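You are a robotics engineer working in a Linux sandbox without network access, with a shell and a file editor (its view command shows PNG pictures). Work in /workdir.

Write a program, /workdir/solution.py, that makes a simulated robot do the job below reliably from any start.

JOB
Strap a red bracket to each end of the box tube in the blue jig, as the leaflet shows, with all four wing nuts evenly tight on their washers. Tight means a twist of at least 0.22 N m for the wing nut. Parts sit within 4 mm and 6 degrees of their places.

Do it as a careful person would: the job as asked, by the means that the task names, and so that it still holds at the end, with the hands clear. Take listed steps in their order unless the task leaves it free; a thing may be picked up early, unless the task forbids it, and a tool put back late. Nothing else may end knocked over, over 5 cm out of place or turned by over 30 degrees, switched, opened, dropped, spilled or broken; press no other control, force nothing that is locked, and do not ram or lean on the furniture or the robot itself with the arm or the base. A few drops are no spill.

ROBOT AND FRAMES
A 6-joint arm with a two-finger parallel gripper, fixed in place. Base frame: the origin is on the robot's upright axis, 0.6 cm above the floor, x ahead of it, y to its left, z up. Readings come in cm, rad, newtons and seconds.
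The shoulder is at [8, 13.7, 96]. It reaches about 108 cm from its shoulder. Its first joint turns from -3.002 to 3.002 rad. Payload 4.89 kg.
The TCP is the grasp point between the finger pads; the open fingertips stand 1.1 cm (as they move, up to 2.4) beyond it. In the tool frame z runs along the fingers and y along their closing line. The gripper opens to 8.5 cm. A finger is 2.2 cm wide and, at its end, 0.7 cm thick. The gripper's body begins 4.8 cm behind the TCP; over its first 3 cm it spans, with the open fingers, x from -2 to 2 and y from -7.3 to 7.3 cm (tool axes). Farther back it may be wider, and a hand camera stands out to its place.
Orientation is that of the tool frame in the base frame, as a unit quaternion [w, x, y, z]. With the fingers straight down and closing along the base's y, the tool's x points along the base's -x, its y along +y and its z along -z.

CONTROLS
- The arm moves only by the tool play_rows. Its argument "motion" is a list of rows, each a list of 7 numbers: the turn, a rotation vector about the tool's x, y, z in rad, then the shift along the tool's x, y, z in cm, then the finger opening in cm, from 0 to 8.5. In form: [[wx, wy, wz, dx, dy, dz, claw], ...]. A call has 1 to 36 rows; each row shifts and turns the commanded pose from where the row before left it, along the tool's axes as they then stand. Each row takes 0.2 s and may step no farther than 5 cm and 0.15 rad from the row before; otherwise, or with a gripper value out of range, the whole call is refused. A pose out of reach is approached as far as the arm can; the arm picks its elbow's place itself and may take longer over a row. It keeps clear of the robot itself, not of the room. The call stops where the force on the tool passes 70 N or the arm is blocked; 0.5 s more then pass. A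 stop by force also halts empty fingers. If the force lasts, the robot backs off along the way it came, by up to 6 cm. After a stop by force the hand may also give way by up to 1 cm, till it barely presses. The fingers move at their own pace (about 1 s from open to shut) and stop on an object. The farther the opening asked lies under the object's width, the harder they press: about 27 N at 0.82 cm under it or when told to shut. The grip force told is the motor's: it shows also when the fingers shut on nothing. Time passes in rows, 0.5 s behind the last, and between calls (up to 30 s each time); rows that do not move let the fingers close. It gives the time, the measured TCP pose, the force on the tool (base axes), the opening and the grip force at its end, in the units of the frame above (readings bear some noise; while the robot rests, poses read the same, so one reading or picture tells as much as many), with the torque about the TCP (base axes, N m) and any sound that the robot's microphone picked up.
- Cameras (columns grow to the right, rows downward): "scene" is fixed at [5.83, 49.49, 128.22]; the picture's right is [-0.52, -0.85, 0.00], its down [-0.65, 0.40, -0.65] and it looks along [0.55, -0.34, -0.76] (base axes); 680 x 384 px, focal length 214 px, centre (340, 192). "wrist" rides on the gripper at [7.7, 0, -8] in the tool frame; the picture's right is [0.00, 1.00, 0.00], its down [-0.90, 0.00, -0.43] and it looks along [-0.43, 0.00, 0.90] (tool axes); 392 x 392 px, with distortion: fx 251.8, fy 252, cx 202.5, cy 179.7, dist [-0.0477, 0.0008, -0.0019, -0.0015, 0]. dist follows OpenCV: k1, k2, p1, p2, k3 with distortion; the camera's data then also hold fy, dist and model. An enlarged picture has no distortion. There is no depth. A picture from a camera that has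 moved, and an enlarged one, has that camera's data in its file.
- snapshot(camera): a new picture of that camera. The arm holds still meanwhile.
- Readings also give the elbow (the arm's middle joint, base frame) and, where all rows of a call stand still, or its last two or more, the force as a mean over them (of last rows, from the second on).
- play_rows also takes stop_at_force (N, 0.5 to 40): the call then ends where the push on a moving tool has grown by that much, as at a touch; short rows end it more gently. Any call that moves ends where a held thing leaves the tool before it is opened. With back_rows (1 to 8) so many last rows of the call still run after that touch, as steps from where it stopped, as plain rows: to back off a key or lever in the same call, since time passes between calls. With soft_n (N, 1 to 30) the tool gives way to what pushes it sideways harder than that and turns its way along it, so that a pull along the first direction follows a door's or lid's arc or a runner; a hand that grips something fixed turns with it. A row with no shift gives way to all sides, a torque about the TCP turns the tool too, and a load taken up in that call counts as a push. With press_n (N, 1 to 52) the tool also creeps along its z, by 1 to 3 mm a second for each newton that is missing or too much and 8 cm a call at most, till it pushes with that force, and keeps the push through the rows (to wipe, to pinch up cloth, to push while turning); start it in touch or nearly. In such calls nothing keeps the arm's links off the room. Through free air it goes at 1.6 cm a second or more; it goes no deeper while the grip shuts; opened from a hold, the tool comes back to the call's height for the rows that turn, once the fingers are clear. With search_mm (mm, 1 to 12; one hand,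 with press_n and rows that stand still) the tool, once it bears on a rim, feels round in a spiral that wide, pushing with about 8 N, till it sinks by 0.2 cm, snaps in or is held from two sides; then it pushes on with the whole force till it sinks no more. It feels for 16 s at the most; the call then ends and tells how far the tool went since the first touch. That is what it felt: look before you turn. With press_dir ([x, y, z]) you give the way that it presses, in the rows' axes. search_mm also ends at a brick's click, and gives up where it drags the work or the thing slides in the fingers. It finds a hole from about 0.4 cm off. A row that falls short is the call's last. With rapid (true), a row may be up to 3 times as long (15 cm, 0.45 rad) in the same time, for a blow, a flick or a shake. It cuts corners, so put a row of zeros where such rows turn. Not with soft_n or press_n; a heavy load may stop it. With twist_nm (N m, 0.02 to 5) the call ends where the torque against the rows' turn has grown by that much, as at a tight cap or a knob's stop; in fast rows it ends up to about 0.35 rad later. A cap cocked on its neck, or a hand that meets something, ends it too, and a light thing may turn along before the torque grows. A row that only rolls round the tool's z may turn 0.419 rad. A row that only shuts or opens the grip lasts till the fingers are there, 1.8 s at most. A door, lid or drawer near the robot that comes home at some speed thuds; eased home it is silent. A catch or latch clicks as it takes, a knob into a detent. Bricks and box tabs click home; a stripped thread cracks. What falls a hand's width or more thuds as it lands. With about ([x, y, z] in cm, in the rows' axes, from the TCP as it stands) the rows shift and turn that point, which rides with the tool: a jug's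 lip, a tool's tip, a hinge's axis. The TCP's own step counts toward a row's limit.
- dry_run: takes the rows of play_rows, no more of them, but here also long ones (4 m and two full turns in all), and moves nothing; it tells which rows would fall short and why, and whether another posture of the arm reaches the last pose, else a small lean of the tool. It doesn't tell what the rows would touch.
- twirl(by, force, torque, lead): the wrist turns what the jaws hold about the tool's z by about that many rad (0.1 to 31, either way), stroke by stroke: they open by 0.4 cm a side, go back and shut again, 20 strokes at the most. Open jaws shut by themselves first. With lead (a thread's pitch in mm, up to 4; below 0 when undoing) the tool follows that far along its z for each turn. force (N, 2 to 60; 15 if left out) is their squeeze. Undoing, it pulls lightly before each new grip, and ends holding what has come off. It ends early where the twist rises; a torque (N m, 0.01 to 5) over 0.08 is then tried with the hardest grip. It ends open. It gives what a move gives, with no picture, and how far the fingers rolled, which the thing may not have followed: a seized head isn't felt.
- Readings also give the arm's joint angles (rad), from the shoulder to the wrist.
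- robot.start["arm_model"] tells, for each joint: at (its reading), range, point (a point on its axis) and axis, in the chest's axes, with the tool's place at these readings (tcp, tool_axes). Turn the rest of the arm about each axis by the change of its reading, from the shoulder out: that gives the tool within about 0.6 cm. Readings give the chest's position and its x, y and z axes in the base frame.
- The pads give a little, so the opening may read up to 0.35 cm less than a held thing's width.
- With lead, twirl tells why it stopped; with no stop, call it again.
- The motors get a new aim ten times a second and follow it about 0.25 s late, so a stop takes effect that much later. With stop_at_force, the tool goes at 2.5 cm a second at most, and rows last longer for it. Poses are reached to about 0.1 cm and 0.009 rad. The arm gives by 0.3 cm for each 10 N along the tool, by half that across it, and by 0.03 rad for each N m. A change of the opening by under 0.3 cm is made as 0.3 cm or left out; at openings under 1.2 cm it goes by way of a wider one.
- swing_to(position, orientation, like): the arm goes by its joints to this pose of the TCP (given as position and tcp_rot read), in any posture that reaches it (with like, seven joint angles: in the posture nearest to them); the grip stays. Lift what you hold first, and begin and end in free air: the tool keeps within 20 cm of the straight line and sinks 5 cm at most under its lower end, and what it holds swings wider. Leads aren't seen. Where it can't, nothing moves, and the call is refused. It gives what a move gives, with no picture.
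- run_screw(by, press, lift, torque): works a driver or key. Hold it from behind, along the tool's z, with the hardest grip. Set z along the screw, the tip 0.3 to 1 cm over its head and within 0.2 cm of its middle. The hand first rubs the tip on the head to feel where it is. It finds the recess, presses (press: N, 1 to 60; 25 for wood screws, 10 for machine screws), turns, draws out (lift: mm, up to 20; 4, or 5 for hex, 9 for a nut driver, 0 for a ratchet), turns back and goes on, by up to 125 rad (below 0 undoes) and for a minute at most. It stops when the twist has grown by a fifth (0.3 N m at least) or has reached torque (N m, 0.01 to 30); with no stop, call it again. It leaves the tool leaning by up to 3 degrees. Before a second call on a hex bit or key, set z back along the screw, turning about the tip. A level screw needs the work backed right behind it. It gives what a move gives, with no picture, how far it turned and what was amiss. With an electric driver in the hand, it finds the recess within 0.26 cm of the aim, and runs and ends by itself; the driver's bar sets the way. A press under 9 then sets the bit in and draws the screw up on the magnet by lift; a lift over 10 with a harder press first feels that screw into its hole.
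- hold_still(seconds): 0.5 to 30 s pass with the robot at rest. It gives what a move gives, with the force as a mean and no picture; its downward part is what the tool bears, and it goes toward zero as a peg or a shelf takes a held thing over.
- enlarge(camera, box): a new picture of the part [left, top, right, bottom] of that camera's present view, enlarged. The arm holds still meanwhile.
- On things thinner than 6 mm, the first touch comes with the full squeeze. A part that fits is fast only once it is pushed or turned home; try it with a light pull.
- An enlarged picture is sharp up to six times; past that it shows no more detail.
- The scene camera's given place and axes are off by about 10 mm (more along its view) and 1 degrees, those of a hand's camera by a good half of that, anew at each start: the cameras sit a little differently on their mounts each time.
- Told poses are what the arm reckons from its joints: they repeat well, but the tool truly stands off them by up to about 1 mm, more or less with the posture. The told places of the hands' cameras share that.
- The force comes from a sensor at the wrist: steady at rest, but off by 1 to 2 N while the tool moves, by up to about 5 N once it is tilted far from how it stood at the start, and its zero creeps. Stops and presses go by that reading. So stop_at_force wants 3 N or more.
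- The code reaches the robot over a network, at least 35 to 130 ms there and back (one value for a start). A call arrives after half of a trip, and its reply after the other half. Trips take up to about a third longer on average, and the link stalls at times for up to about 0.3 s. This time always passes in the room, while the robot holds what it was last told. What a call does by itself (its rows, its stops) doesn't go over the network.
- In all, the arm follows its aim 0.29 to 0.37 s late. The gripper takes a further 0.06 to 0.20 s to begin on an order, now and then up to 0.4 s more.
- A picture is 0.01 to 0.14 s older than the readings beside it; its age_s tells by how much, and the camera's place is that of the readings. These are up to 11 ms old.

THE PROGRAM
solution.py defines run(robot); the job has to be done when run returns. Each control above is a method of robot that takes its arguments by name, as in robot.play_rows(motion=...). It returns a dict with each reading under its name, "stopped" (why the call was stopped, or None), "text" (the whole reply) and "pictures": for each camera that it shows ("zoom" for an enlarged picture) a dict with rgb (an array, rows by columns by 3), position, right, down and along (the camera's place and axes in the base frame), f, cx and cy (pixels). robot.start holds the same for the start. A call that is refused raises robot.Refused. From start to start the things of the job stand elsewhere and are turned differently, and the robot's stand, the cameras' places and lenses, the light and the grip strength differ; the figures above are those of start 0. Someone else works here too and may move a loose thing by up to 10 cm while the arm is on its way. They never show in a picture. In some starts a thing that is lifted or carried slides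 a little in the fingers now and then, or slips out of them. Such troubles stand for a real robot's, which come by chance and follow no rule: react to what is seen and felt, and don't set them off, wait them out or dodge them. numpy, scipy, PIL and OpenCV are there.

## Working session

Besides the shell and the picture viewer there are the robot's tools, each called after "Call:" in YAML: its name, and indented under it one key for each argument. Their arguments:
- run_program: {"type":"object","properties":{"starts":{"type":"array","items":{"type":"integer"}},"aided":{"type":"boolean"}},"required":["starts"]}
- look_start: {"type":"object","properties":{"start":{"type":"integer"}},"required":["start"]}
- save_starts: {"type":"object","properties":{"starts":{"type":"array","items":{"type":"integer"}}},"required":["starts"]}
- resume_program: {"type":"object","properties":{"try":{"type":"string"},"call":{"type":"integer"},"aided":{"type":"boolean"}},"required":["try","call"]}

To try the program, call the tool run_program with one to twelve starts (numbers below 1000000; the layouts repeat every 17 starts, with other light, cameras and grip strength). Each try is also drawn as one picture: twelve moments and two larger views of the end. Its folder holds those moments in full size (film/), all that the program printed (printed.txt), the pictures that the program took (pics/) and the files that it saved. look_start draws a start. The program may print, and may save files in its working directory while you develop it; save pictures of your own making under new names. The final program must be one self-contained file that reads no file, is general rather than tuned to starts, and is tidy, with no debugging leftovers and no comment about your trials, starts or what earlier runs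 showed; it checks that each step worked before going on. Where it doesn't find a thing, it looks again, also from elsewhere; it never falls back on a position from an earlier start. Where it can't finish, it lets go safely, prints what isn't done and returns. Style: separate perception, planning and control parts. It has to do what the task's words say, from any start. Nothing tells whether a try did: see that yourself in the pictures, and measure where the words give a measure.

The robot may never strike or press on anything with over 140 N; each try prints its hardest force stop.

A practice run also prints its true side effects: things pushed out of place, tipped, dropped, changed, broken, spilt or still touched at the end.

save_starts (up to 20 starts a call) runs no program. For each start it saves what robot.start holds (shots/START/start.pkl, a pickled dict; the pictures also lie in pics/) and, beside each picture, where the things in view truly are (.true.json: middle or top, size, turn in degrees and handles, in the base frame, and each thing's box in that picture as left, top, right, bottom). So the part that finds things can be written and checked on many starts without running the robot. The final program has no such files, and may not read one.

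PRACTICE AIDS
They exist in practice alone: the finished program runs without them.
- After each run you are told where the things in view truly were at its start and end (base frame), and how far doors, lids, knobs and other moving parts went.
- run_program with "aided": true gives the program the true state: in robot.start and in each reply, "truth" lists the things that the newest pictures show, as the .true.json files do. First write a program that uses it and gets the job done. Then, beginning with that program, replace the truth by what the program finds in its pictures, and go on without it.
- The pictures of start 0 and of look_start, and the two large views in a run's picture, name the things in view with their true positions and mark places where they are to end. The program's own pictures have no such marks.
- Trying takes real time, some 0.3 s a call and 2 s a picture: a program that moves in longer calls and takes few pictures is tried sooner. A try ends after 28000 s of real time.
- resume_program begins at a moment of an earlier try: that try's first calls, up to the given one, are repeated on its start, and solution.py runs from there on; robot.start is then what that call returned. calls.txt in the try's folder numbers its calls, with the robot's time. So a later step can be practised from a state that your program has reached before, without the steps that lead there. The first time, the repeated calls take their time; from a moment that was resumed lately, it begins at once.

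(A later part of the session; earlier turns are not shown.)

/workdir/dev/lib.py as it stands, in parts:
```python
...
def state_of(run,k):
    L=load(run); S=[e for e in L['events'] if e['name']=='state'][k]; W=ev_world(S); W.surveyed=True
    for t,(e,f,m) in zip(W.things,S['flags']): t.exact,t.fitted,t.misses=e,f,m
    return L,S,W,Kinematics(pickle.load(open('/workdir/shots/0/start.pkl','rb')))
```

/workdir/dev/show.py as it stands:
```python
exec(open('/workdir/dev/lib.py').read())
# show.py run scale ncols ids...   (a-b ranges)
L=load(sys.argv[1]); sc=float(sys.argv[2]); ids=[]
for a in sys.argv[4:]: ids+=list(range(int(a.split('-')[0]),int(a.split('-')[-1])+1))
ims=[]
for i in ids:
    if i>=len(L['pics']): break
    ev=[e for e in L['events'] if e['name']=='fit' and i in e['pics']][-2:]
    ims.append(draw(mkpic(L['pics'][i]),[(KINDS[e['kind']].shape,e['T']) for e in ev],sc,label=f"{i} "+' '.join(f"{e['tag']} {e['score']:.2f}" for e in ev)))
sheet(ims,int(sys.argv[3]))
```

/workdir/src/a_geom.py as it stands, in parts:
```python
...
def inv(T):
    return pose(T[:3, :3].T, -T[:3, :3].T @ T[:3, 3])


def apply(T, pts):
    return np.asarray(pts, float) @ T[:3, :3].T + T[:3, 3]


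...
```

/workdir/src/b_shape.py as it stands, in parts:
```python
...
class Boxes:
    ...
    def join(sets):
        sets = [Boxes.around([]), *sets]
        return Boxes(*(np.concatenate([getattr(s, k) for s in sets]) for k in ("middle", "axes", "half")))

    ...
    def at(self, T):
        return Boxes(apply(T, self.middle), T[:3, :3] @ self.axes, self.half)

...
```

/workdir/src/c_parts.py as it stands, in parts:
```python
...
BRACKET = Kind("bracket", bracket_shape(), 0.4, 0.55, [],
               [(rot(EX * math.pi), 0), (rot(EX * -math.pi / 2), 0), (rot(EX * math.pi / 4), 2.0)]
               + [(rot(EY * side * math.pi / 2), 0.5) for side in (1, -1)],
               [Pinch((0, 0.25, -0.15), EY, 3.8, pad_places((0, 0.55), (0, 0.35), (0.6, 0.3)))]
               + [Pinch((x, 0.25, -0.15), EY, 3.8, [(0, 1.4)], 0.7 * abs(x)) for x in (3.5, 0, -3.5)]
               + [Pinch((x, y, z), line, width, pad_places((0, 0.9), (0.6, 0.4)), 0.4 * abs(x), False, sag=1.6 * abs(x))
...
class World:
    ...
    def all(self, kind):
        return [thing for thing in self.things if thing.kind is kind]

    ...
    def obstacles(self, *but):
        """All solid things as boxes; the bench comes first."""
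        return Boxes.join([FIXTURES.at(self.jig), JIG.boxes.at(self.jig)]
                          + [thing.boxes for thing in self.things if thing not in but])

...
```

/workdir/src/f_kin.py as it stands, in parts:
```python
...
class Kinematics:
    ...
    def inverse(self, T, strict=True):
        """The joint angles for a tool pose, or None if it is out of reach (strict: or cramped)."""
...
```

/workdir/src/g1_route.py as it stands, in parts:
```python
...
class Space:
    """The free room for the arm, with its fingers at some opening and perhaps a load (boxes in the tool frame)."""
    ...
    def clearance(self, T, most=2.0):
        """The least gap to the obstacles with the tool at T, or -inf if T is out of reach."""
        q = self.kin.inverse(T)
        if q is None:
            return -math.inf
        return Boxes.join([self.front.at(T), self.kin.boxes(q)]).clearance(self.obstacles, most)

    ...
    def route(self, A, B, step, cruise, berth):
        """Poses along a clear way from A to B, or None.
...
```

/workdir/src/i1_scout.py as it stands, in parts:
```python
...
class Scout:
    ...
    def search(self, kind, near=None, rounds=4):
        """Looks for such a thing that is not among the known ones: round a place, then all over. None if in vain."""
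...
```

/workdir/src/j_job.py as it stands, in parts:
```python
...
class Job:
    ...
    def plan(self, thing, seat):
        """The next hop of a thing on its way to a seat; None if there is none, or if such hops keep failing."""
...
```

```bash
cd /workdir; python dev/brief.py 039_start63 | cut -c1-420; python dev/brief.py 039_start64 | cut -c1-420; python dev/brief.py 039_start65 | cut -c1-300 | head -14
```

```text
0@-1 0s: bracket.80 bracket.82 tube.86 peg board.87 batten board.80 strap.53/92 strap.48/92 washer.83 washer.84 washer.79 washer.83 nut.64/90 nut.69/123 nut.71/90 nut.71/90
1@63 228s: [(43,54,3.8,3.0)] l.63 g3.76 nut.62/0
2@67 284s: rough hop wing nut 2.886 [ 0.  0. -1.] l.70 g1.60 nut.66/90
3@71 330s: peg board.82 [(1,1,2.0,2.0),(6,65,3.76,3.3)] l.75 g1.96 nut.65/90
4@78 390s:
5@78 390s: Lstrap [(2,2,0.78,0.9),(72,20,0.78,2.5)] l.55 g0.76
6@79 432s: Lstrap strap.45/92 [(62,30,0.78,2.4)] l.54 g0.76 h.56 h.63 H0.05 strap.61/0
7@88 495s: Rstrap peg board.81 [(2,2,0.78,0.9),(72,20,0.78,2.5)] l.50 g0.76
8@92 546s: Rstrap strap.46/92 [(62,30,0.78,2.5)] l.51 g0.76 h.59 h.58 H0.54 h.64 H0.04 strap.67/0
9@102 619s: tube [(0,0,4.0,0.2)] l.08 SETBACK the tube has been moved
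10@103 625s: tube tube.81 tube.83 [(0,0,4.0,0.2)] l.86 g4.00 h.91 h.82 h.81 H0.80 h.79 H0.61 h.72 H0.59 h.77 H0.48 h.84 H0.02 tube.71
11@120 728s: Lbracket strap.63/0 [(0,0,3.8,0.9)] l.88 g3.80 h.89 h.88 H0.02 h.85 bracket.78
12@130 778s: Rbracket strap.67/0 [(0,0,3.8,1.3)] l.91 g3.80 h.84 h.90 H-0.03 h.87 bracket.81
13@140 831s: LRwasher strap.62/0 [(0,0,2.4,0.7)] l.86 g2.24 h.88 h.87 H0.02 h.92 washer.84
14@150 887s: LFwasher strap.59/0 [(0,0,2.4,0.6)] l.87 g2.24 h.85 h.89 H0.04 h.92 washer.84
15@160 939s: RRwasher strap.63/0 [(0,0,2.4,0.7)] l.86 g2.20 h.91 h.89 H-0.03 h.91 washer.84
16@170 995s: RFwasher strap.61/0 [(0,0,2.4,0.6)] l.87 g2.36 h.90 h.86 H0.02 h.90 washer.84
17@180 1051s: LRnut strap.59/0 [(6,65,3.76,3.3)] l.64 stopped in row 2: the held thing left the tool; the commanded pose is now the g2.24 SETBACK the wing nut slipped out of the fingers
18@184 1084s: LRnut strap.61/0 nut.07/16 nut.55/90 batten board.46 rough hop wing nut 1.777 [ 0.077  0.382 -0.921] l.67 g0.00 SETBACK the fingers did not get the wing nut
19@200 1192s: LRnut nut.56/90 rough hop wing nut 1.778 [ 0.077  0.382 -0.921] g0.00 SETBACK the fingers did not get the wing nut
20@203 1237s: LRnut nut.59/90 rough hop wing nut 1.627 [ 0.295  0.432 -0.853] g0.00 SETBACK the fingers did not get the wing nut
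21@206 1282s: LRnut nut.57/90 rough hop wing nut 1.772 [ 0.105  0.512 -0.853] l.71 g1.00
22@210 1336s: LRnut nut.67/90 [(6,65,3.76,3.5)] l.64 stopped in row 2: the held thing left the tool; the commanded pose is now the g0.00 SETBACK the fingers did not get the wing nut
23@214 1380s: LRnut heard: thud, thud nut.19/161 nut.63/0 [(0,0,1.69,0.6)] l.66 g1.68 h.81 h.81 H0.01 sunk0.110
24@226 1537s: LFnut nut.25/113 nut.25/100 nut.25/119 nut.18/82 nut.26/64 nut.22/120 nut.19/27 nut.46/100 nut.25/79 nut.13/70 SETBACK a wing nut is not where it was
25@267 1821s: LFnut [(11,11,2.0,1.7),(6,65,3.76,3.3)] l.69 g1.76 stopped in row 2: the force on the tool passed its limit at 80 N (the reading stopped in row 3: the force on the tool passed its limit at 78 N (the reading
26@268 1864s: LFnut nut.26/105 nut.73/90 [(6,65,3.76,3.6)] l.74 SETBACK the fingers met something on their way round the wing nut
27@278 1944s: LFnut nut.72/90 [(6,65,3.76,3.7)] SETBACK the fingers met something on their way round the wing nut
28@281 1972s: LFnut nut.71/90 [(6,65,3.76,5.2)] SETBACK the fingers met something on their way round the wing nut
29@284 2000s: LFnut nut.71/90 rough hop wing nut 3.124 [ 0.  0. -1.] g1.00
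30@287 2034s: LFnut nut.20/107 nut.69/123 [(3,3,3.8,1.4),(63,46,3.8,2.6)] l.70 g3.76 stopped in row 2: the force on the tool passed its limit at 79 N (the reading stopped in row 2: the force on the tool passed its limit at 73 N (the reading stopped in row 2: the force on the tool passed its limit at 73 N (the reading
31@297 2143s: LFnut nut.25/81 nut.73/0 [(0,0,1.69,0.6)] l.79 SETBACK the fingers met something on their way round the wing nut
32@307 2214s: LFnut nut.74/1 nut.73/0 [(1,0,1.69,0.6)] l.79 SETBACK the fingers met something on their way round the wing nut
33@314 2244s: LFnut nut.74/0 nut.74/0 [(0,0,1.69,0.6)] l.78 SETBACK the fingers met something on their way round the wing nut
34@321 2272s: LFnut nut.75/0 nut.73/0 [(0,0,1.69,0.6)] l.76 SETBACK the fingers met something on their way round the wing nut
35@328 2301s: LFnut nut.75/0 nut.74/0 [(0,0,1.69,0.6)] l.78 SETBACK the fingers met something on their way round the wing nut
36@335 2330s: LFnut nut.75/0 nut.74/0 [(0,0,1.69,0.6)] l.76 SETBACK the fingers met something on their way round the wing nut
37@342 2358s: LFnut nut.75/0 [(0,0,1.69,0.6)] l.76 SETBACK the fingers met something on their way round the wing nut
38@346 2382s: LFnut nut.71/0 [(0,0,1.69,0.6)] l.74 SETBACK the fingers met something on their way round the wing nut
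39@350 2405s: LFnut nut.72/0 [(0,0,1.69,0.6)] l.75 g1.68 h.73 h.75 H-0.03 sunk0.098
40@356 2516s: RRnut strap.55/0 [(20,56,3.8,1.5)] l.35 g0.00 SETBACK the fingers did not get the wing nut
41@360 2554s: RRnut nut.69/90 nut.67/90 peg board.88 [(6,65,3.76,3.3)] l.69 stopped in row 2: the held thing left the tool; the commanded pose is now the stopped in row 2: the held thing left the tool; the commanded pose is now the g0.00 SETBACK the fingers did not get the wing nut
42@370 2608s: RRnut nut.04/141 nut.72/0 peg board.90 [(10,10,3.76,0.9)] l.74 g3.72
43@383 2706s: RRnut nut.66/0 [(0,0,1.69,0.5)] l.68 g1.68 h.74 h.78 H-0.01 sunk0.120
44@389 2817s: RFnut nut.23/43 nut.20/90 nut.53/89 nut.26/87 nut.17/80 nut.12/92 nut.25/108 nut.20/108 nut.17/90 nut.31/90 nut.46/89 [(42,36,3.8,1.2)] l.19 SETBACK the wing nut has been moved
45@447 3219s: RFnut nut.22/101 nut.26/93 nut.23/91 nut.41/105 nut.35/74 nut.12/16 nut.16/69 nut.21/108 nut.20/90 nut.52/99 nut.29/176 nut.10/6 nut.12/18 SETBACK a wing nut is not where it was
46@497 3620s: RFnut nut.22/97 nut.20/25 nut.50/96 nut.23/56 nut.12/83 nut.14/5 nut.25/79 nut.24/116 nut.19/24 nut.14/0 nut.25/87 nut.26/115 nut.22/126 nut.52/90 nut.27/55 nut.12/108 nut.16/0
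47@587 4181s: real 3908.352 cpu 1631.155

0@-1 0s: bracket.87 bracket.88 tube.81 peg board.91 batten board.83 strap.58/92 strap.49/92 washer.86 washer.85 washer.84 washer.85 nut.69/90 nut.67/90 nut.71/139 nut.74/0
1@63 224s: [(0,64,3.8,2.4)] l.69 g3.76 nut.67/0
2@67 267s: [(17,17,3.8,1.3),(53,44,3.8,3.0)] l.67 g3.76 nut.65/123
3@71 314s:
4@71 314s: Lstrap [(2,2,0.25,0.3),(52,40,0.78,1.8)] l.51 g0.23
5@72 352s: Lstrap strap.52/92 [(52,40,0.78,1.8)] l.51 g0.76 h.57 h.53 H-0.03 strap.67/0
6@81 414s: Rstrap [(2,2,0.25,0.3),(42,50,0.78,1.8)] l.55 g0.23
7@82 452s: Rstrap strap.52/92 [(42,50,0.78,1.8)] l.46 g0.76 h.53 h.50 H0.01 strap.69/0
8@91 514s: tube [(0,0,4.0,0.2)] l.80 g4.00 h.88 h.86 H-0.06 tube.72
9@97 559s: Lbracket strap.68/0 [(0,0,3.8,0.9)] l.90 g3.80 h.89 h.87 H-0.01 h.87 bracket.81
10@107 606s: Rbracket strap.63/0 [(0,0,3.8,1.1)] l.94 g3.80 h.90 stopped in row 17: the held thing left the tool; the commanded pose is now th SETBACK a move was cut short (stopped in row 17: the held thing left t
11@112 635s: bracket.55 Rbracket strap.67/0 bracket.57 bracket.51 bracket.00 SETBACK a bracket is not where it was
12@138 812s: Rbracket
13@178 940s: real 881.201 cpu 315.516

0@-1 0s: bracket.80 bracket.71 tube.80 peg board.75 batten board.72 strap.52/92 strap.45/92 washer.79 washer.80 washer.79 washer.81 nut.63/90 nut.64/123 nut.62/90 nut.68/91 nut.68/91
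1@66 240s: rough hop wing nut 3.797 [ 0.  0. -1.] SETBACK no clear way to the wing nut
2@66 248s: [(1,1,2.0,1.5),(6,65,3.76,3.3)] l.72 g1.95 nut.63/90
3@70 293s: [(1,64,3.8,2.4)] l.68 g3.77 nut.62/0
4@74 334s: strap.50/92 rough hop wing nut 3.797 [ 0.  0. -1.] SETBACK no clear way to the wing nut
5@77 350s: rough hop wing nut 1.837 [-0.073  0.236 -0.969] g1.69 nut.61/123
6@80 388s:
7@80 388s: Lstrap [(2,2,0.25,0.9),(42,50,0.78,1.8)] l.52 g0.23
8@81 430s: Lstrap strap.47/92 [(42,50,0.78,1.8)] l.52 g0.75 h.61 h.64 H-0.03 strap.64/0
9@90 490s: Rstrap [(2,2,0.25,0.6),(42,50,0.78,1.8)] l.47 g0.23
10@91 524s: Rstrap strap.48/92 [(42,50,0.78,1.8)] l.51 g0.75 h.63 h.67 H-0.01 strap.68/0
11@100 588s: tube [(0,0,4.0,0.2)] l.78 g4.00 h.91 h.74 H-0.03 tube.68
12@106 632s: Lbracket strap.62/0 [(0,0,3.8,1.0)] l.88 g3.80 h.85 h.82 H0.05 h.81 bracket.79
```

View /workdir/runs/039_start63/film.png

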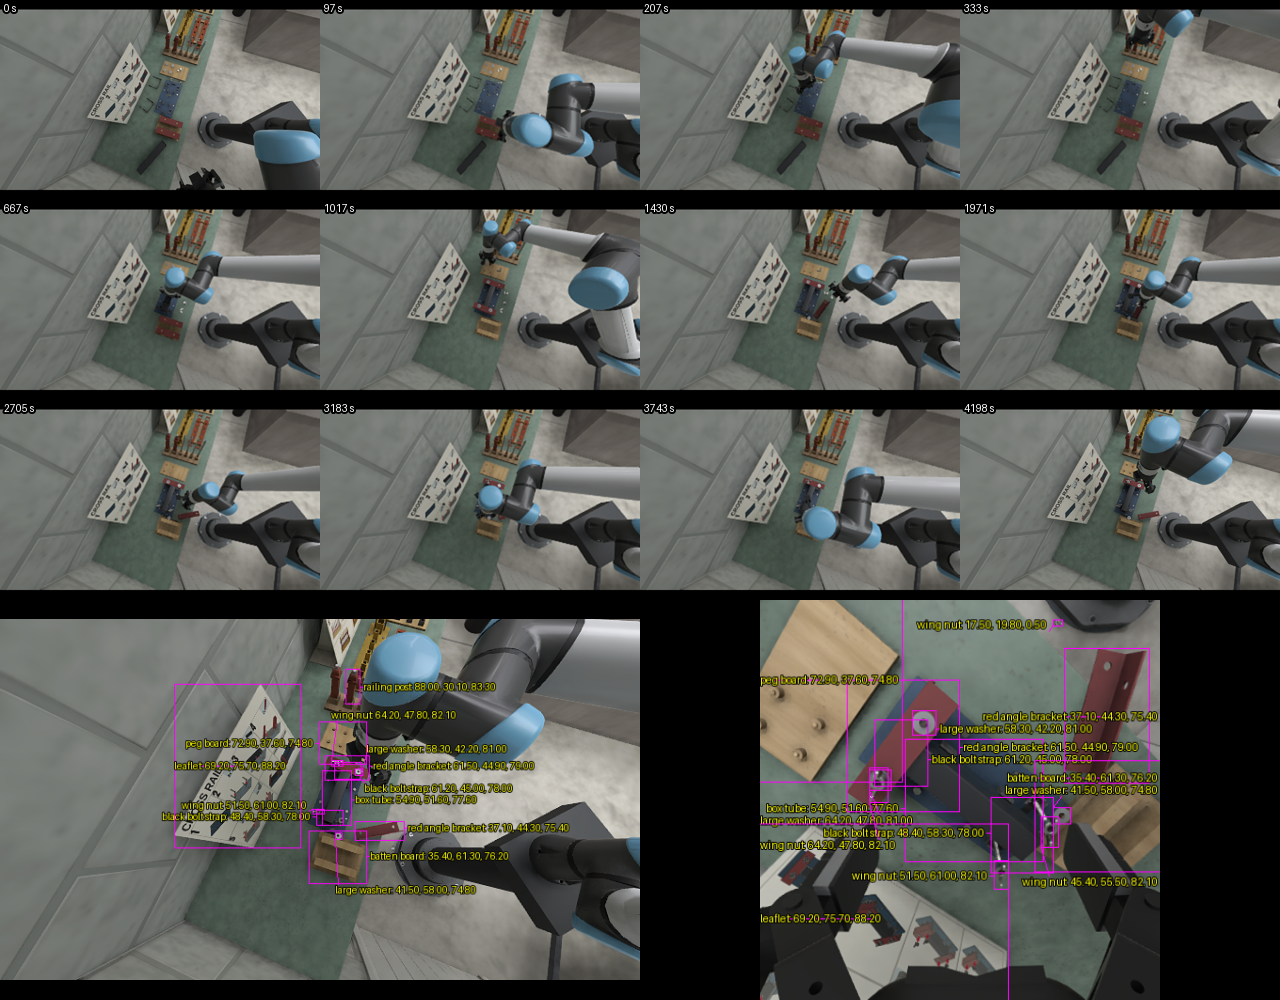

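```bash
cd /workdir && awk '/state 17 /,/state 24 /' runs/039_start63/log.txt | grep -v "recognise\|at rest\|turned\| hub " | cut -c1-230; python dev/show.py 039_start63 0.8 5 184 185 191 192 194 197 200 207 210 211 214 215 217 218 219
```

```text
[180|579] state 17 t 1050.800 real 896 cpu 175
[180|579] ===== left rear wing nut 1050.800
[183|585] examine strap 0.59 at [-9.33  0.01  3.68] tilt 0.0 moved [-0.    0.01 -0.  ] [ 0.  0. -0.] 
[183|585] plan wing nut 11 checked; [(6, 65, 3.76, 3.3)]
[184|587] last look wing nut 0.64 at [ -5.55 -11.67   0.04] tilt 90.0 moved [ 0.02 -0.01 -0.  ] [0.  0.  0.5] 
[184|591] touch floor True -0.022 height 0.270
[184|597]    >> play_rows stopped in row 2: the held thing left the tool; the commanded pose is now the measured one
[184|597] gripped 2.240 of 3.760 1.100 F [ 0.  -0.1  0.1] off [ 0.031  0.096 -0.01 ]
[184|599] SETBACK the wing nut slipped out of the fingers
[184|600] state 18 t 1083.600 real 916 cpu 178
[184|600] ===== left rear wing nut 1083.600
[187|607] examine strap 0.61 at [-9.34 -0.01  3.68] tilt 0.0 moved [-0.01 -0.01  0.  ] [-0. -0. -0.] 
[190|613] examine wing nut 0.07 at [-6.12 -9.18  0.4 ] tilt 16.4 moved [-0.51  2.47  0.36] [-15.4 131.4 -98.2] 
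[193|619] candidate wing nut 1.397 [-9.7 -8.2  0.2]
[196|625] examine wing nut 0.55 at [-9.89 -8.06  0.04] tilt 90.0 moved [-0.14  0.19 -0.17] [-91.7  -4.9 -34.7] 
[199|631] examine batten board 0.46 at [-20.53  -7.24  -0.2 ] tilt 0.0 moved [-0.04 -0.04  0.  ] [-0.  0. -0.] 
[199|631] rough hop wing nut 1.777 [ 0.077  0.382 -0.921]
[200|633] last look wing nut 0.67 at [-9.89 -8.08  0.04] tilt 90.0 moved [-0.   -0.02 -0.  ] [0.  0.  0.6] 
[200|636] gripped 0.000 of 1.777 71.700 F [-3.  -3.5  8.8] off [ 0.024 -0.066 -0.416]
[200|637] SETBACK the fingers did not get the wing nut
[200|639] state 19 t 1192.100 real 1011 cpu 223
[200|639] ===== left rear wing nut 1192.100
[203|646] examine wing nut 0.56 at [-9.92 -7.96  0.04] tilt 90.0 moved [-0.03  0.11 -0.  ] [0.  0.  0.6] 
[203|646] rough hop wing nut 1.778 [ 0.077  0.382 -0.921]
[203|650] gripped 0.000 of 1.778 71.700 F [-2.7 -3.4 10. ] off [-0.11  0.03 -0.42]
[203|651] SETBACK the fingers did not get the wing nut
[203|653] state 20 t 1236.800 real 1046 cpu 240
[203|653] ===== left rear wing nut 1236.800
[206|660] examine wing nut 0.59 at [-9.96 -7.84  0.04] tilt 90.0 moved [-0.04  0.12  0.  ] [ 55.8 171.1   0. ] 
[206|660] rough hop wing nut 1.627 [ 0.295  0.432 -0.853]
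[206|664] gripped 0.000 of 1.627 71.600 F [-2.4 -1.7  6.4] off [-0.115  0.085 -0.268]
[206|665] SETBACK the fingers did not get the wing nut
[206|667] state 21 t 1282.200 real 1082 cpu 258
[206|667] ===== left rear wing nut 1282.200
[209|674] examine wing nut 0.57 at [-9.8  -7.44  0.04] tilt 90.0 moved [ 0.16  0.39 -0.  ] [ -0.    0.  -12.9] 
[209|674] rough hop wing nut 1.772 [ 0.105  0.512 -0.853]
[210|676] last look wing nut 0.71 at [-9.77 -7.46  0.04] tilt 90.0 moved [ 0.03 -0.01 -0.  ] [-0.  -0.   0.1] 
[210|679] gripped 1.000 of 1.772 81.600 F [-2.7 -0.9  4. ] off [-0.017  0.123 -0.124]
[210|686] state 22 t 1336.200 real 1138 cpu 276
[210|686] ===== left rear wing nut 1336.200
[213|693] examine wing nut 0.67 at [ -5.65 -11.89   0.04] tilt 90.0 moved [-0.09 -0.25 -0.03] [ -0.1  -0.2 -44.5] 
[213|693] plan wing nut 29 checked; [(6, 65, 3.76, 3.5)]
[214|695] last look wing nut 0.64 at [ -5.64 -11.88   0.04] tilt 90.0 moved [ 0.01  0.01 -0.  ] [ 0.   0.  -0.4] 
[214|699] touch floor True -0.012 height 0.270
[214|704]    >> play_rows stopped in row 2: the held thing left the tool; the commanded pose is now the measured one
[214|705] gripped 0.000 of 3.760 65.000 F [-0.3 -0.6 -0.4] off [-0.052  0.011 -0.011]
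[214|706] SETBACK the fingers did not get the wing nut
[214|708] state 23 t 1380.300 real 1163 cpu 283
[214|708] ===== left rear wing nut 1380.300
[216|714]    >> play_rows heard: thud, thud
[217|715] examine wing nut 0.19 at [ -6.49 -11.36   0.43] tilt 161.0 moved [-0.84  0.52  0.39] [ 17.3 109.2  42.8] 
[220|721] candidate wing nut 1.543 [  6.  -16.    0.2]
[223|727] examine wing nut 0.63 at [  6.39 -16.07   0.22] tilt 0.0 moved [ 0.39 -0.07  0.  ] [-0.  -0.  -4.4] 
[223|727] plan wing nut 13 checked; [(0, 0, 1.69, 0.6)]
[224|729] last look wing nut 0.66 at [  6.41 -16.05   0.22] tilt 0.0 moved [ 0.02  0.02 -0.  ] [-0. -0. -0.] 
[224|732] gripped 1.680 of 1.690 81.600 F [-0.2 -0.3  0.2] off [ 0.031  0.017 -0.054]
[225|735] in hand wing nut 0.81 at [  6.43 -16.02   4.09] tilt 0.7 moved [-0.04 -0.01  0.01] [ 0.1  0.9 -0.3] 
[225|735] weight -0.800 81.500
[226|737] in hand wing nut 0.81 at [-9.37  4.03  9.93] tilt 0.2 moved [ 0.01 -0.01 -0.01] [-0.   0.2  0. ] 
[226|737] weight 0.500 81.800
[226|741] height 0.012 lateral [-0.034 -0.01 ] F [-0.6 -0.4  0.9] [ 0.09 -0.12 -0.06] 1.680
[226|742] first stroke: sunk 0.110 h 7.152 F [0.3 0.9 3.4] [ 0.08 -0.07  0.  ] angle 5.225
[226|768] state 24 t 1537.000 real 1304 cpu 311
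```

View /workdir/v/a.png

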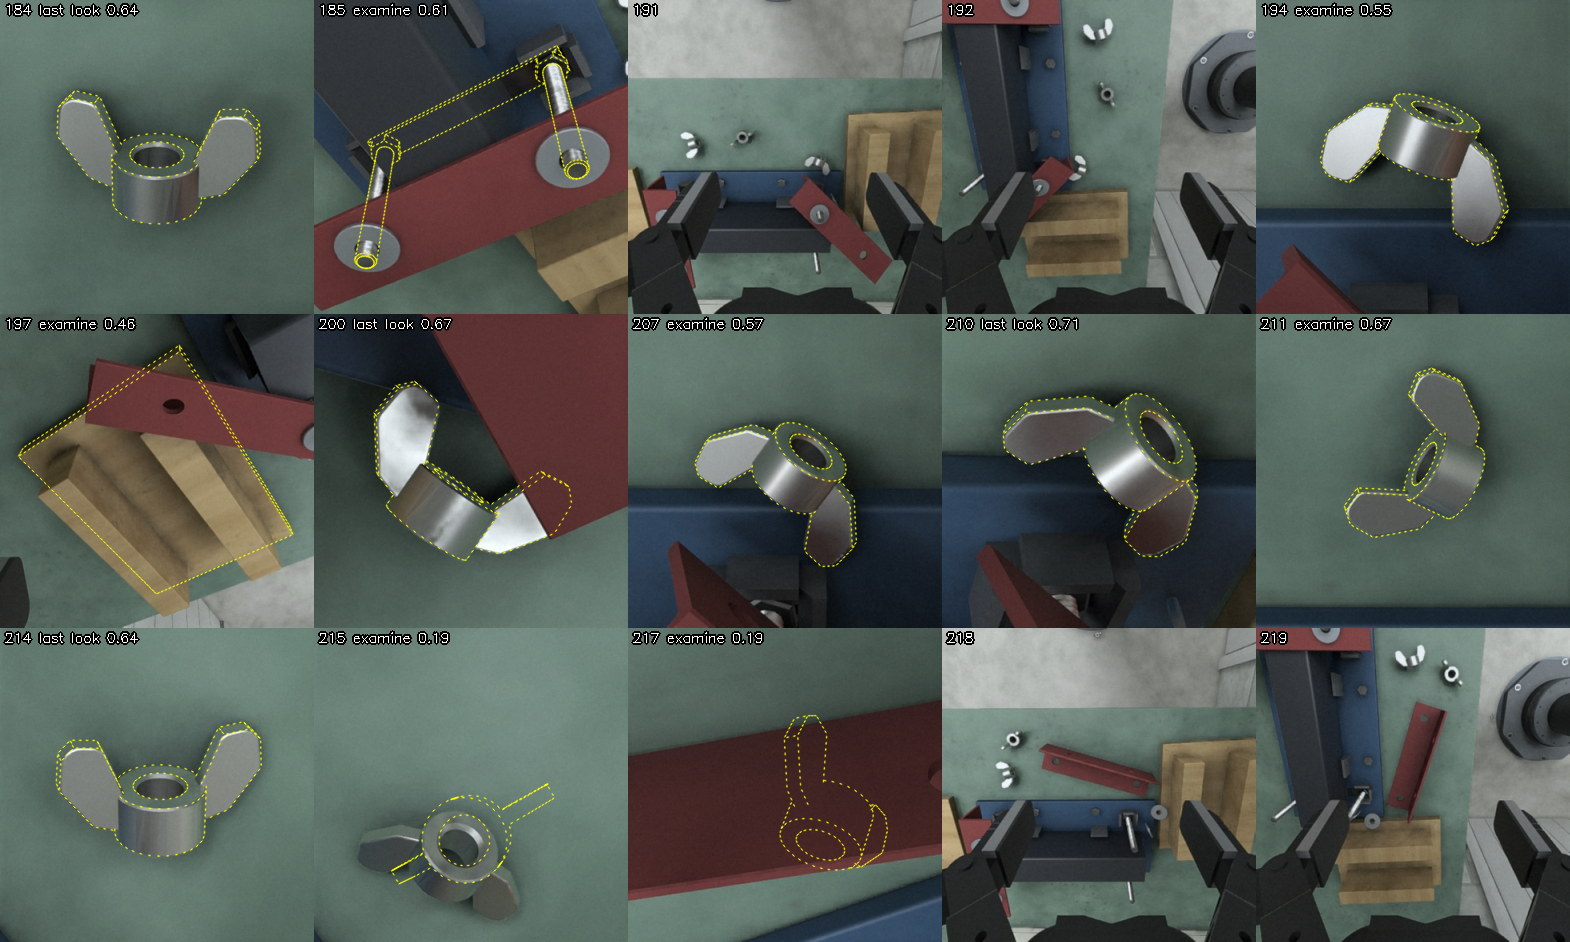

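```bash
cd /workdir && python dev/show.py 039_start63 0.8 4 185-191; python - <<'E'
exec(open('/workdir/dev/lib.py').read())
L,S,W,kin=state_of('039_start63',18)
br=min(W.all(BRACKET),key=lambda b:apply(inv(W.jig),b.middle)[0])
for i in range(184,191):
    A,B=L['pics'][i]['tool'],L['pics'][i+1]['tool']; op=L['pics'][i+1]['opening']
    sp=Space(kin,W.obstacles(),op)
    for pace,berth in ((1,1.5),(.5,.5)):
        r=sp.route(A,B,4.5*pace,W.bench+7,berth)
        if r: break
    print(i,op,'berth',berth,len(r),'dt',round(L['pics'][i+1]['t']-L['pics'][i]['t'],1),[round(sp.front.at(T).clearance(br.boxes,9),1) for T in r]); print('   ',kin.inverse(A),kin.inverse(B))
E
python - <<'E'
import glob,re
for f in sorted(glob.glob('/workdir/runs/03[2-9]_start*/log.txt')):
    out=[];plan=None
    for l in open(f):
        if 'plan wing nut' in l: plan=l.split('checked;')[1].strip().split(')')[0][2:].replace(' ','')
        elif 'rough hop wing' in l: plan='rough'
        elif ' plan ' in l or 'rough hop' in l: plan=None
        m=re.search(r'gripped ([\d.]+) of ([\d.]+) ([\d.]+)',l)
        if m and plan and not m.group(2).startswith('1.69'): out.append(f"{plan.rsplit(',',1)[0]}:{float(m.group(1)):.2f}/{float(m.group(3)):.0f}")
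    print(f.split('/')[3],' '.join(out))
E
```

```text
184 8.52 berth 1.5 5 dt 26.1 [3.0, 3.1, 5.1, 6.8, 7.8]
    [ 0.632  0.489  1.886  2.362  1.47  -0.137] [ 0.632  0.526  1.573  2.16   1.398 -1.181]
185 8.52 berth 1.5 6 dt 2.4 [7.9, 8.1, 7.7, 7.4, 7.2, 7.0]
    [ 0.632  0.526  1.573  2.16   1.398 -1.181] [ 0.591  0.793  1.084  1.639  1.314 -2.306]
186 8.52 berth 1.5 9 dt 3.0 [7.0, 7.1, 7.1, 7.4, 7.7, 7.9, 8.2, 8.5, 8.5]
    [ 0.591  0.793  1.084  1.639  1.314 -2.306] [ 0.755  0.544  1.509  2.096  1.562 -0.012]
187 8.52 berth 1.5 7 dt 2.7 [8.5, 8.5, 8.4, 6.9, 3.9, 2.2, 2.0]
    [ 0.755  0.544  1.509  2.096  1.562 -0.012] [ 0.693  0.554  1.728  2.171  1.571 -0.075]
188 8.52 berth 1.5 11 dt 3.4 [1.4, 0.2, -0.7, -0.9, -0.8, 0.4, 1.6, 2.8, 3.4, 4.5, 4.1]
    [ 0.693  0.554  1.728  2.171  1.571 -0.075] [0.701 0.527 1.789 2.273 1.603 2.551]
189 8.52 berth 1.5 20 dt 5.1 [5.0, 5.0, 5.0, 4.5, 3.5, 2.7, 1.9, 2.0, 2.1, 3.3, 4.6, 5.4, 6.0, 6.6, 6.6, 5.7, 4.3, 3.5, 3.3, 3.2]
    [0.701 0.527 1.789 2.273 1.603 2.551] [ 0.511  0.509  1.868  2.278  1.246 -1.845]
190 8.52 berth 1.5 8 dt 10.3 [3.5, 4.1, 4.7, 5.3, 6.4, 7.8, 9.0, 9.0]
    [ 0.511  0.509  1.868  2.278  1.246 -1.845] [ 0.688  0.353  1.715  1.939  1.569 -0.082]
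032_start53 40,36,3.8:3.76/20
032_start55 40,36,3.8:1.58/73
033_start53 40,36,3.8:3.76/20 0,66,3.7:3.64/20 0,66,3.7:3.60/19 53,44,3.8:3.76/20 40,36,3.8:3.76/19 50,27,3.7:3.64/20 0,66,3.7:3.64/19 50,27,3.7:3.64/20 63,46,3.8:3.76/20 rough:1.32/20
033_start58 30,47,3.7:3.63/77 30,47,3.7:3.63/68 0,66,3.7:3.59/77 rough:3.04/77 30,47,3.7:3.63/76
034_start53 50,26,3.8:3.76/20 0,0,3.8:3.76/20 0,0,3.8:3.76/20 0,0,3.8:3.76/19
034_start7 6,65,3.76:3.72/69 10,10,3.8:3.76/69 6,65,3.76:2.56/68 53,44,3.8:3.76/69 6,65,3.76:3.72/69 rough:3.08/68 6,65,3.76:3.69/68
035_start53 40,36,3.8:3.76/18 6,65,3.76:3.72/17 rough:3.16/20 6,65,3.76:3.72/17 40,36,3.8:3.76/18
035_start57 rough:1.68/91 6,65,3.76:3.73/83 1,1,2.0:1.96/91 50,26,3.8:3.75/89 20,7,3.8:3.75/89 3,3,3.8:3.75/90 53,44,3.8:3.75/88 43,54,3.8:3.75/88 43,54,3.8:3.75/89 3,3,3.8:3.75/88 53,44,3.8:3.75/88 10,10,3.8:3.75/89 0,0,3.8:3.75/86 0,0,3.8:3.75/91 0,0,3.8:3.75/91 0,0,3.8:3.75/85 21,45,3.76:2.60/85 6,6,3.76:2.60/84 6,65,3.76:3.73/83
036_start51 6,65,3.76:3.72/18 20,20,3.8:3.77/20 rough:3.17/20 rough:3.53/19 1,1,2.0:1.97/22 6,65,3.76:3.72/19 1,1,2.0:1.97/21 6,65,3.76:3.67/18
036_start54 3,3,3.8:3.76/44 6,65,3.76:3.72/41 10,11,2.0:1.88/44
036_start56 20,56,3.8:3.76/47 rough:1.76/48 rough:2.36/48 0,0,3.8:3.76/46 0,0,3.8:3.76/48 0,0,3.8:3.76/47 0,0,3.8:3.76/48 6,65,3.76:3.68/46 19,19,2.0:1.96/48 6,65,3.76:3.72/48 40,36,3.8:3.76/47
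036_start61 6,65,3.76:3.72/42 22,56,3.8:3.75/43 10,10,3.8:3.75/43 30,46,3.8:3.75/42 1,1,2.0:2.01/42 6,65,3.76:3.72/41
037_start53 
037_start54 
038_start52 30,46,3.8:3.76/63 10,10,3.8:3.76/59 6,65,3.76:1.04/63 30,3,3.8:3.76/61 53,44,3.8:3.76/61
038_start59 40,36,3.8:3.76/22 44,44,3.8:3.76/22 20,56,3.8:3.76/22 0,0,3.8:3.76/23
038_start60 rough:0.99/59 6,65,3.76:0.00/7 10,66,3.8:3.75/59 6,65,3.76:3.72/58 40,36,3.8:3.75/60
038_start72 40,36,3.8:0.33/60 6,65,3.76:2.55/57
039_start62 0,64,3.8:3.76/26 10,10,3.76:3.71/27 53,44,3.8:3.76/26 rough:1.95/27 6,65,3.76:2.69/25
039_start63 43,54,3.8:3.76/78 rough:1.60/82 1,1,2.0:1.96/81 6,65,3.76:2.24/1 rough:0.00/72 rough:0.00/72 rough:0.00/72 rough:1.00/82 6,65,3.76:0.00/65 11,11,2.0:1.76/81 rough:1.00/82 3,3,3.8:3.76/79 20,56,3.8:0.00/72 6,65,3.76:0.00/64 10,10,3.76:3.72/82
039_start64 0,64,3.8:3.76/24 17,17,3.8:3.76/25
039_start65 1,1,2.0:1.95/51 1,64,3.8:3.77/52 rough:1.69/52 3,3,3.8:3.77/51 53,44,3.8:3.77/51 6,65,3.76:3.72/50 20,56,3.8:0.00/42 6,65,3.76:3.72/49
```

View /workdir/v/a.png

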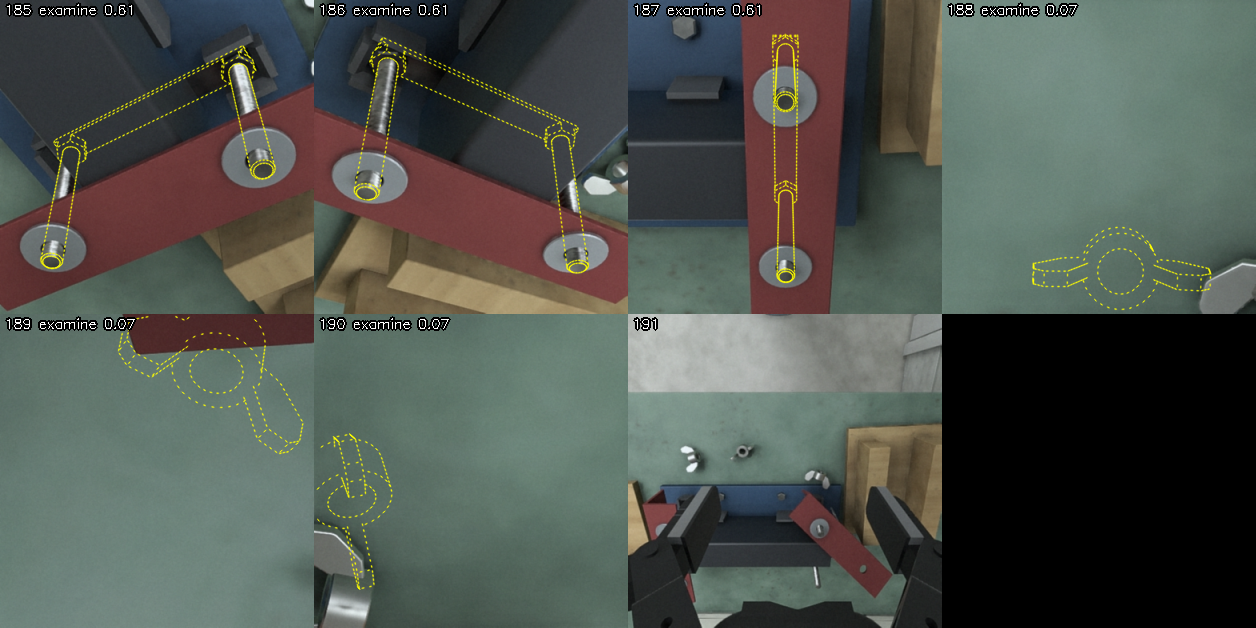

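```bash
cd /workdir && awk '/state 10 /,/state 13 /' runs/039_start64/log.txt | cut -c1-230; python dev/show.py 039_start64 0.8 5 112-131;  awk '/state 1 /,/state 6 /' runs/039_start65/log.txt | grep -v "recognise\|at rest" | cut -c1-200; grep -B6 -A3 "gripped 0.000" runs/039_start65/log.txt | cut -c1-200
```

```text
[107|327] state 10 t 605.600 real 543 cpu 141
[107|327] ===== right bracket 605.600
[110|333] at rest 0.632 0.624 dz -0.035 turn 0.001
[110|333] examine strap 0.63 at [9.36 0.05 3.68] tilt 0.0 moved [0.01 0.02 0.  ] [0. 0. 0.] 
[110|333] plan bracket 2 checked; [(0, 0, 3.8, 1.1)]
[111|335] last look bracket 0.94 at [-25.42  -5.45   3.  ] tilt 0.0 moved [-0.    0.02  0.  ] [ 0.  0. -0.] 
[111|338] gripped 3.800 of 3.800 24.600 F [-0.8  0.4  0. ] off [ 0.006 -0.021 -0.018]
[112|341] in hand bracket 0.90 at [-25.39  -5.5    6.98] tilt 0.2 moved [ 0.05 -0.    0.03] [-0.  -0.1  0. ] 
[112|341] weight -3.300 24.900
[112|342]    >> play_rows stopped in row 17: the held thing left the tool; the commanded pose is now the measured one
[112|342] SETBACK a move was cut short (stopped in row 17: the held thing left the tool; the commanded pose is now the measured one)
[112|343] state 11 t 634.900 real 561 cpu 142
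[115|350] examine bracket 0.55 at [-9.63  0.09  4.64] tilt 0.3 moved [-0.01 -0.   -0.01] [-0.1 -1.  -0.3] 
[115|350] ===== right bracket 643.800
[118|356] at rest 0.671 0.670 dz -0.012 turn 0.001
[118|356] examine strap 0.67 at [9.34 0.03 3.68] tilt 0.0 moved [-0.02 -0.02 -0.  ] [-0. -0. -0.] 
[121|362] recognise bracket lying 0.104
[121|362] recognise bracket tumbled 0.566
[121|362] examine bracket 0.57 at [-6.33  0.74  4.77] tilt 95.9 moved [-2.8   2.82  2.84] [ -13.3 -125.9 -113.5] 
[124|368] recognise bracket lying 0.511
[124|368] recognise bracket tumbled 0.511
[124|368] examine bracket 0.51 at [-6.39  0.68  4.82] tilt 97.0 moved [-0.06 -0.06  0.05] [-1.1  0.2  0. ] 
[127|374] candidate bracket 1.215 [-29.8  -6.8  -0.7]
[130|380] recognise bracket lying 0.000
[130|380] recognise bracket tumbled 0.000
[130|380] examine bracket 0.00 at [-29.79  -6.84  -0.74] tilt 43.1 moved [0. 0. 0.] [0. 0. 0.] 
[138|396] SETBACK a bracket is not where it was
[138|397] state 12 t 812.000 real 778 cpu 280
[138|397] ===== right bracket 812.000
[178|477] state 13 t 940.200 real 876 cpu 315
[66|141] state 1 t 240.000 real 307 cpu 107
[66|141] rough hop wing nut 3.797 [ 0.  0. -1.]
[66|142] SETBACK no clear way to the wing nut
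[66|143] state 2 t 247.500 real 314 cpu 110
[66|143] plan wing nut 82 checked; [(1, 1, 2.0, 1.5), (6, 65, 3.76, 3.3)]
[67|145] last look wing nut 0.72 at [15.11 -7.86  0.04] tilt 90.0 moved [-0.04  0.03 -0.  ] [-0.   0.   0.5] 
[67|149] touch floor True 0.007 height 0.277
[67|151] gripped 1.950 of 2.000 51.400 F [-0.3 -0.4  0.2] off [ 0.002 -0.022  0.057]
[70|165] examine wing nut 0.63 at [  0.52 -11.57   0.04] tilt 90.0 moved [-0.01  0.05 -0.04] [ -0.7 179.9   0.4] 
[70|165] state 3 t 293.100 real 350 cpu 119
[70|165] plan wing nut 9 checked; [(1, 64, 3.8, 2.4)]
[71|167] last look wing nut 0.68 at [8.34 9.1  1.31] tilt 91.4 moved [-0.   -0.03 -0.  ] [-0.   0.  -0.2] 
[71|170] gripped 3.770 of 3.800 52.100 F [ 0.3 -0.6  0.9] off [ 0.079  0.03  -0.059]
[74|184] examine wing nut 0.62 at [ -7.57 -11.85   0.21] tilt 0.0 moved [-0.54 -0.22 -0.23] [ 13.1 -22.3   0.8] 
[74|184] state 4 t 334.500 real 377 cpu 124
[77|190] examine strap 0.50 at [ 4.32 12.28 -0.29] tilt 92.0 moved [ 0.04 -0.01 -0.  ] [-0.  0. -0.] 
[77|190] rough hop wing nut 3.797 [ 0.  0. -1.]
[77|191] SETBACK no clear way to the wing nut
[77|192] state 5 t 350.500 real 388 cpu 127
[77|192] rough hop wing nut 1.837 [-0.073  0.236 -0.969]
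[77|196] gripped 1.690 of 1.837 51.600 F [-0.4 -1.4  1.3] off [-0.011 -0.009  0.002]
[80|210] examine wing nut 0.61 at [-18.93  -7.24  -0.11] tilt 123.0 moved [0.04 0.   0.01] [ 0.2 -0.2 -3.2] 
[80|210] state 6 t 387.600 real 417 cpu 137
[193|724] state 24 t 1394.900 real 1317 cpu 208
[193|724] ===== right front wing nut 1394.900
[193|724] plan wing nut 3 checked; [(20, 56, 3.8, 1.5)]
[194|726] last look wing nut 0.36 at [28.85 -5.85  1.25] tilt 90.0 moved [-0.24 -0.05 -0.  ] [-0.  -0.  -6.3] 
[194|730] touch floor True -0.018 height 0.281
[194|736]    >> play_rows stopped in row 2: the held thing left the tool; the commanded pose is now the measured one
[194|736] gripped 0.000 of 3.800 41.500 F [1.  0.  0.5] off [-0.03  -0.003 -0.115]
[194|737] SETBACK the fingers did not get the wing nut
[194|739] state 25 t 1419.200 real 1330 cpu 209
[194|739] ===== right front wing nut 1419.200
```

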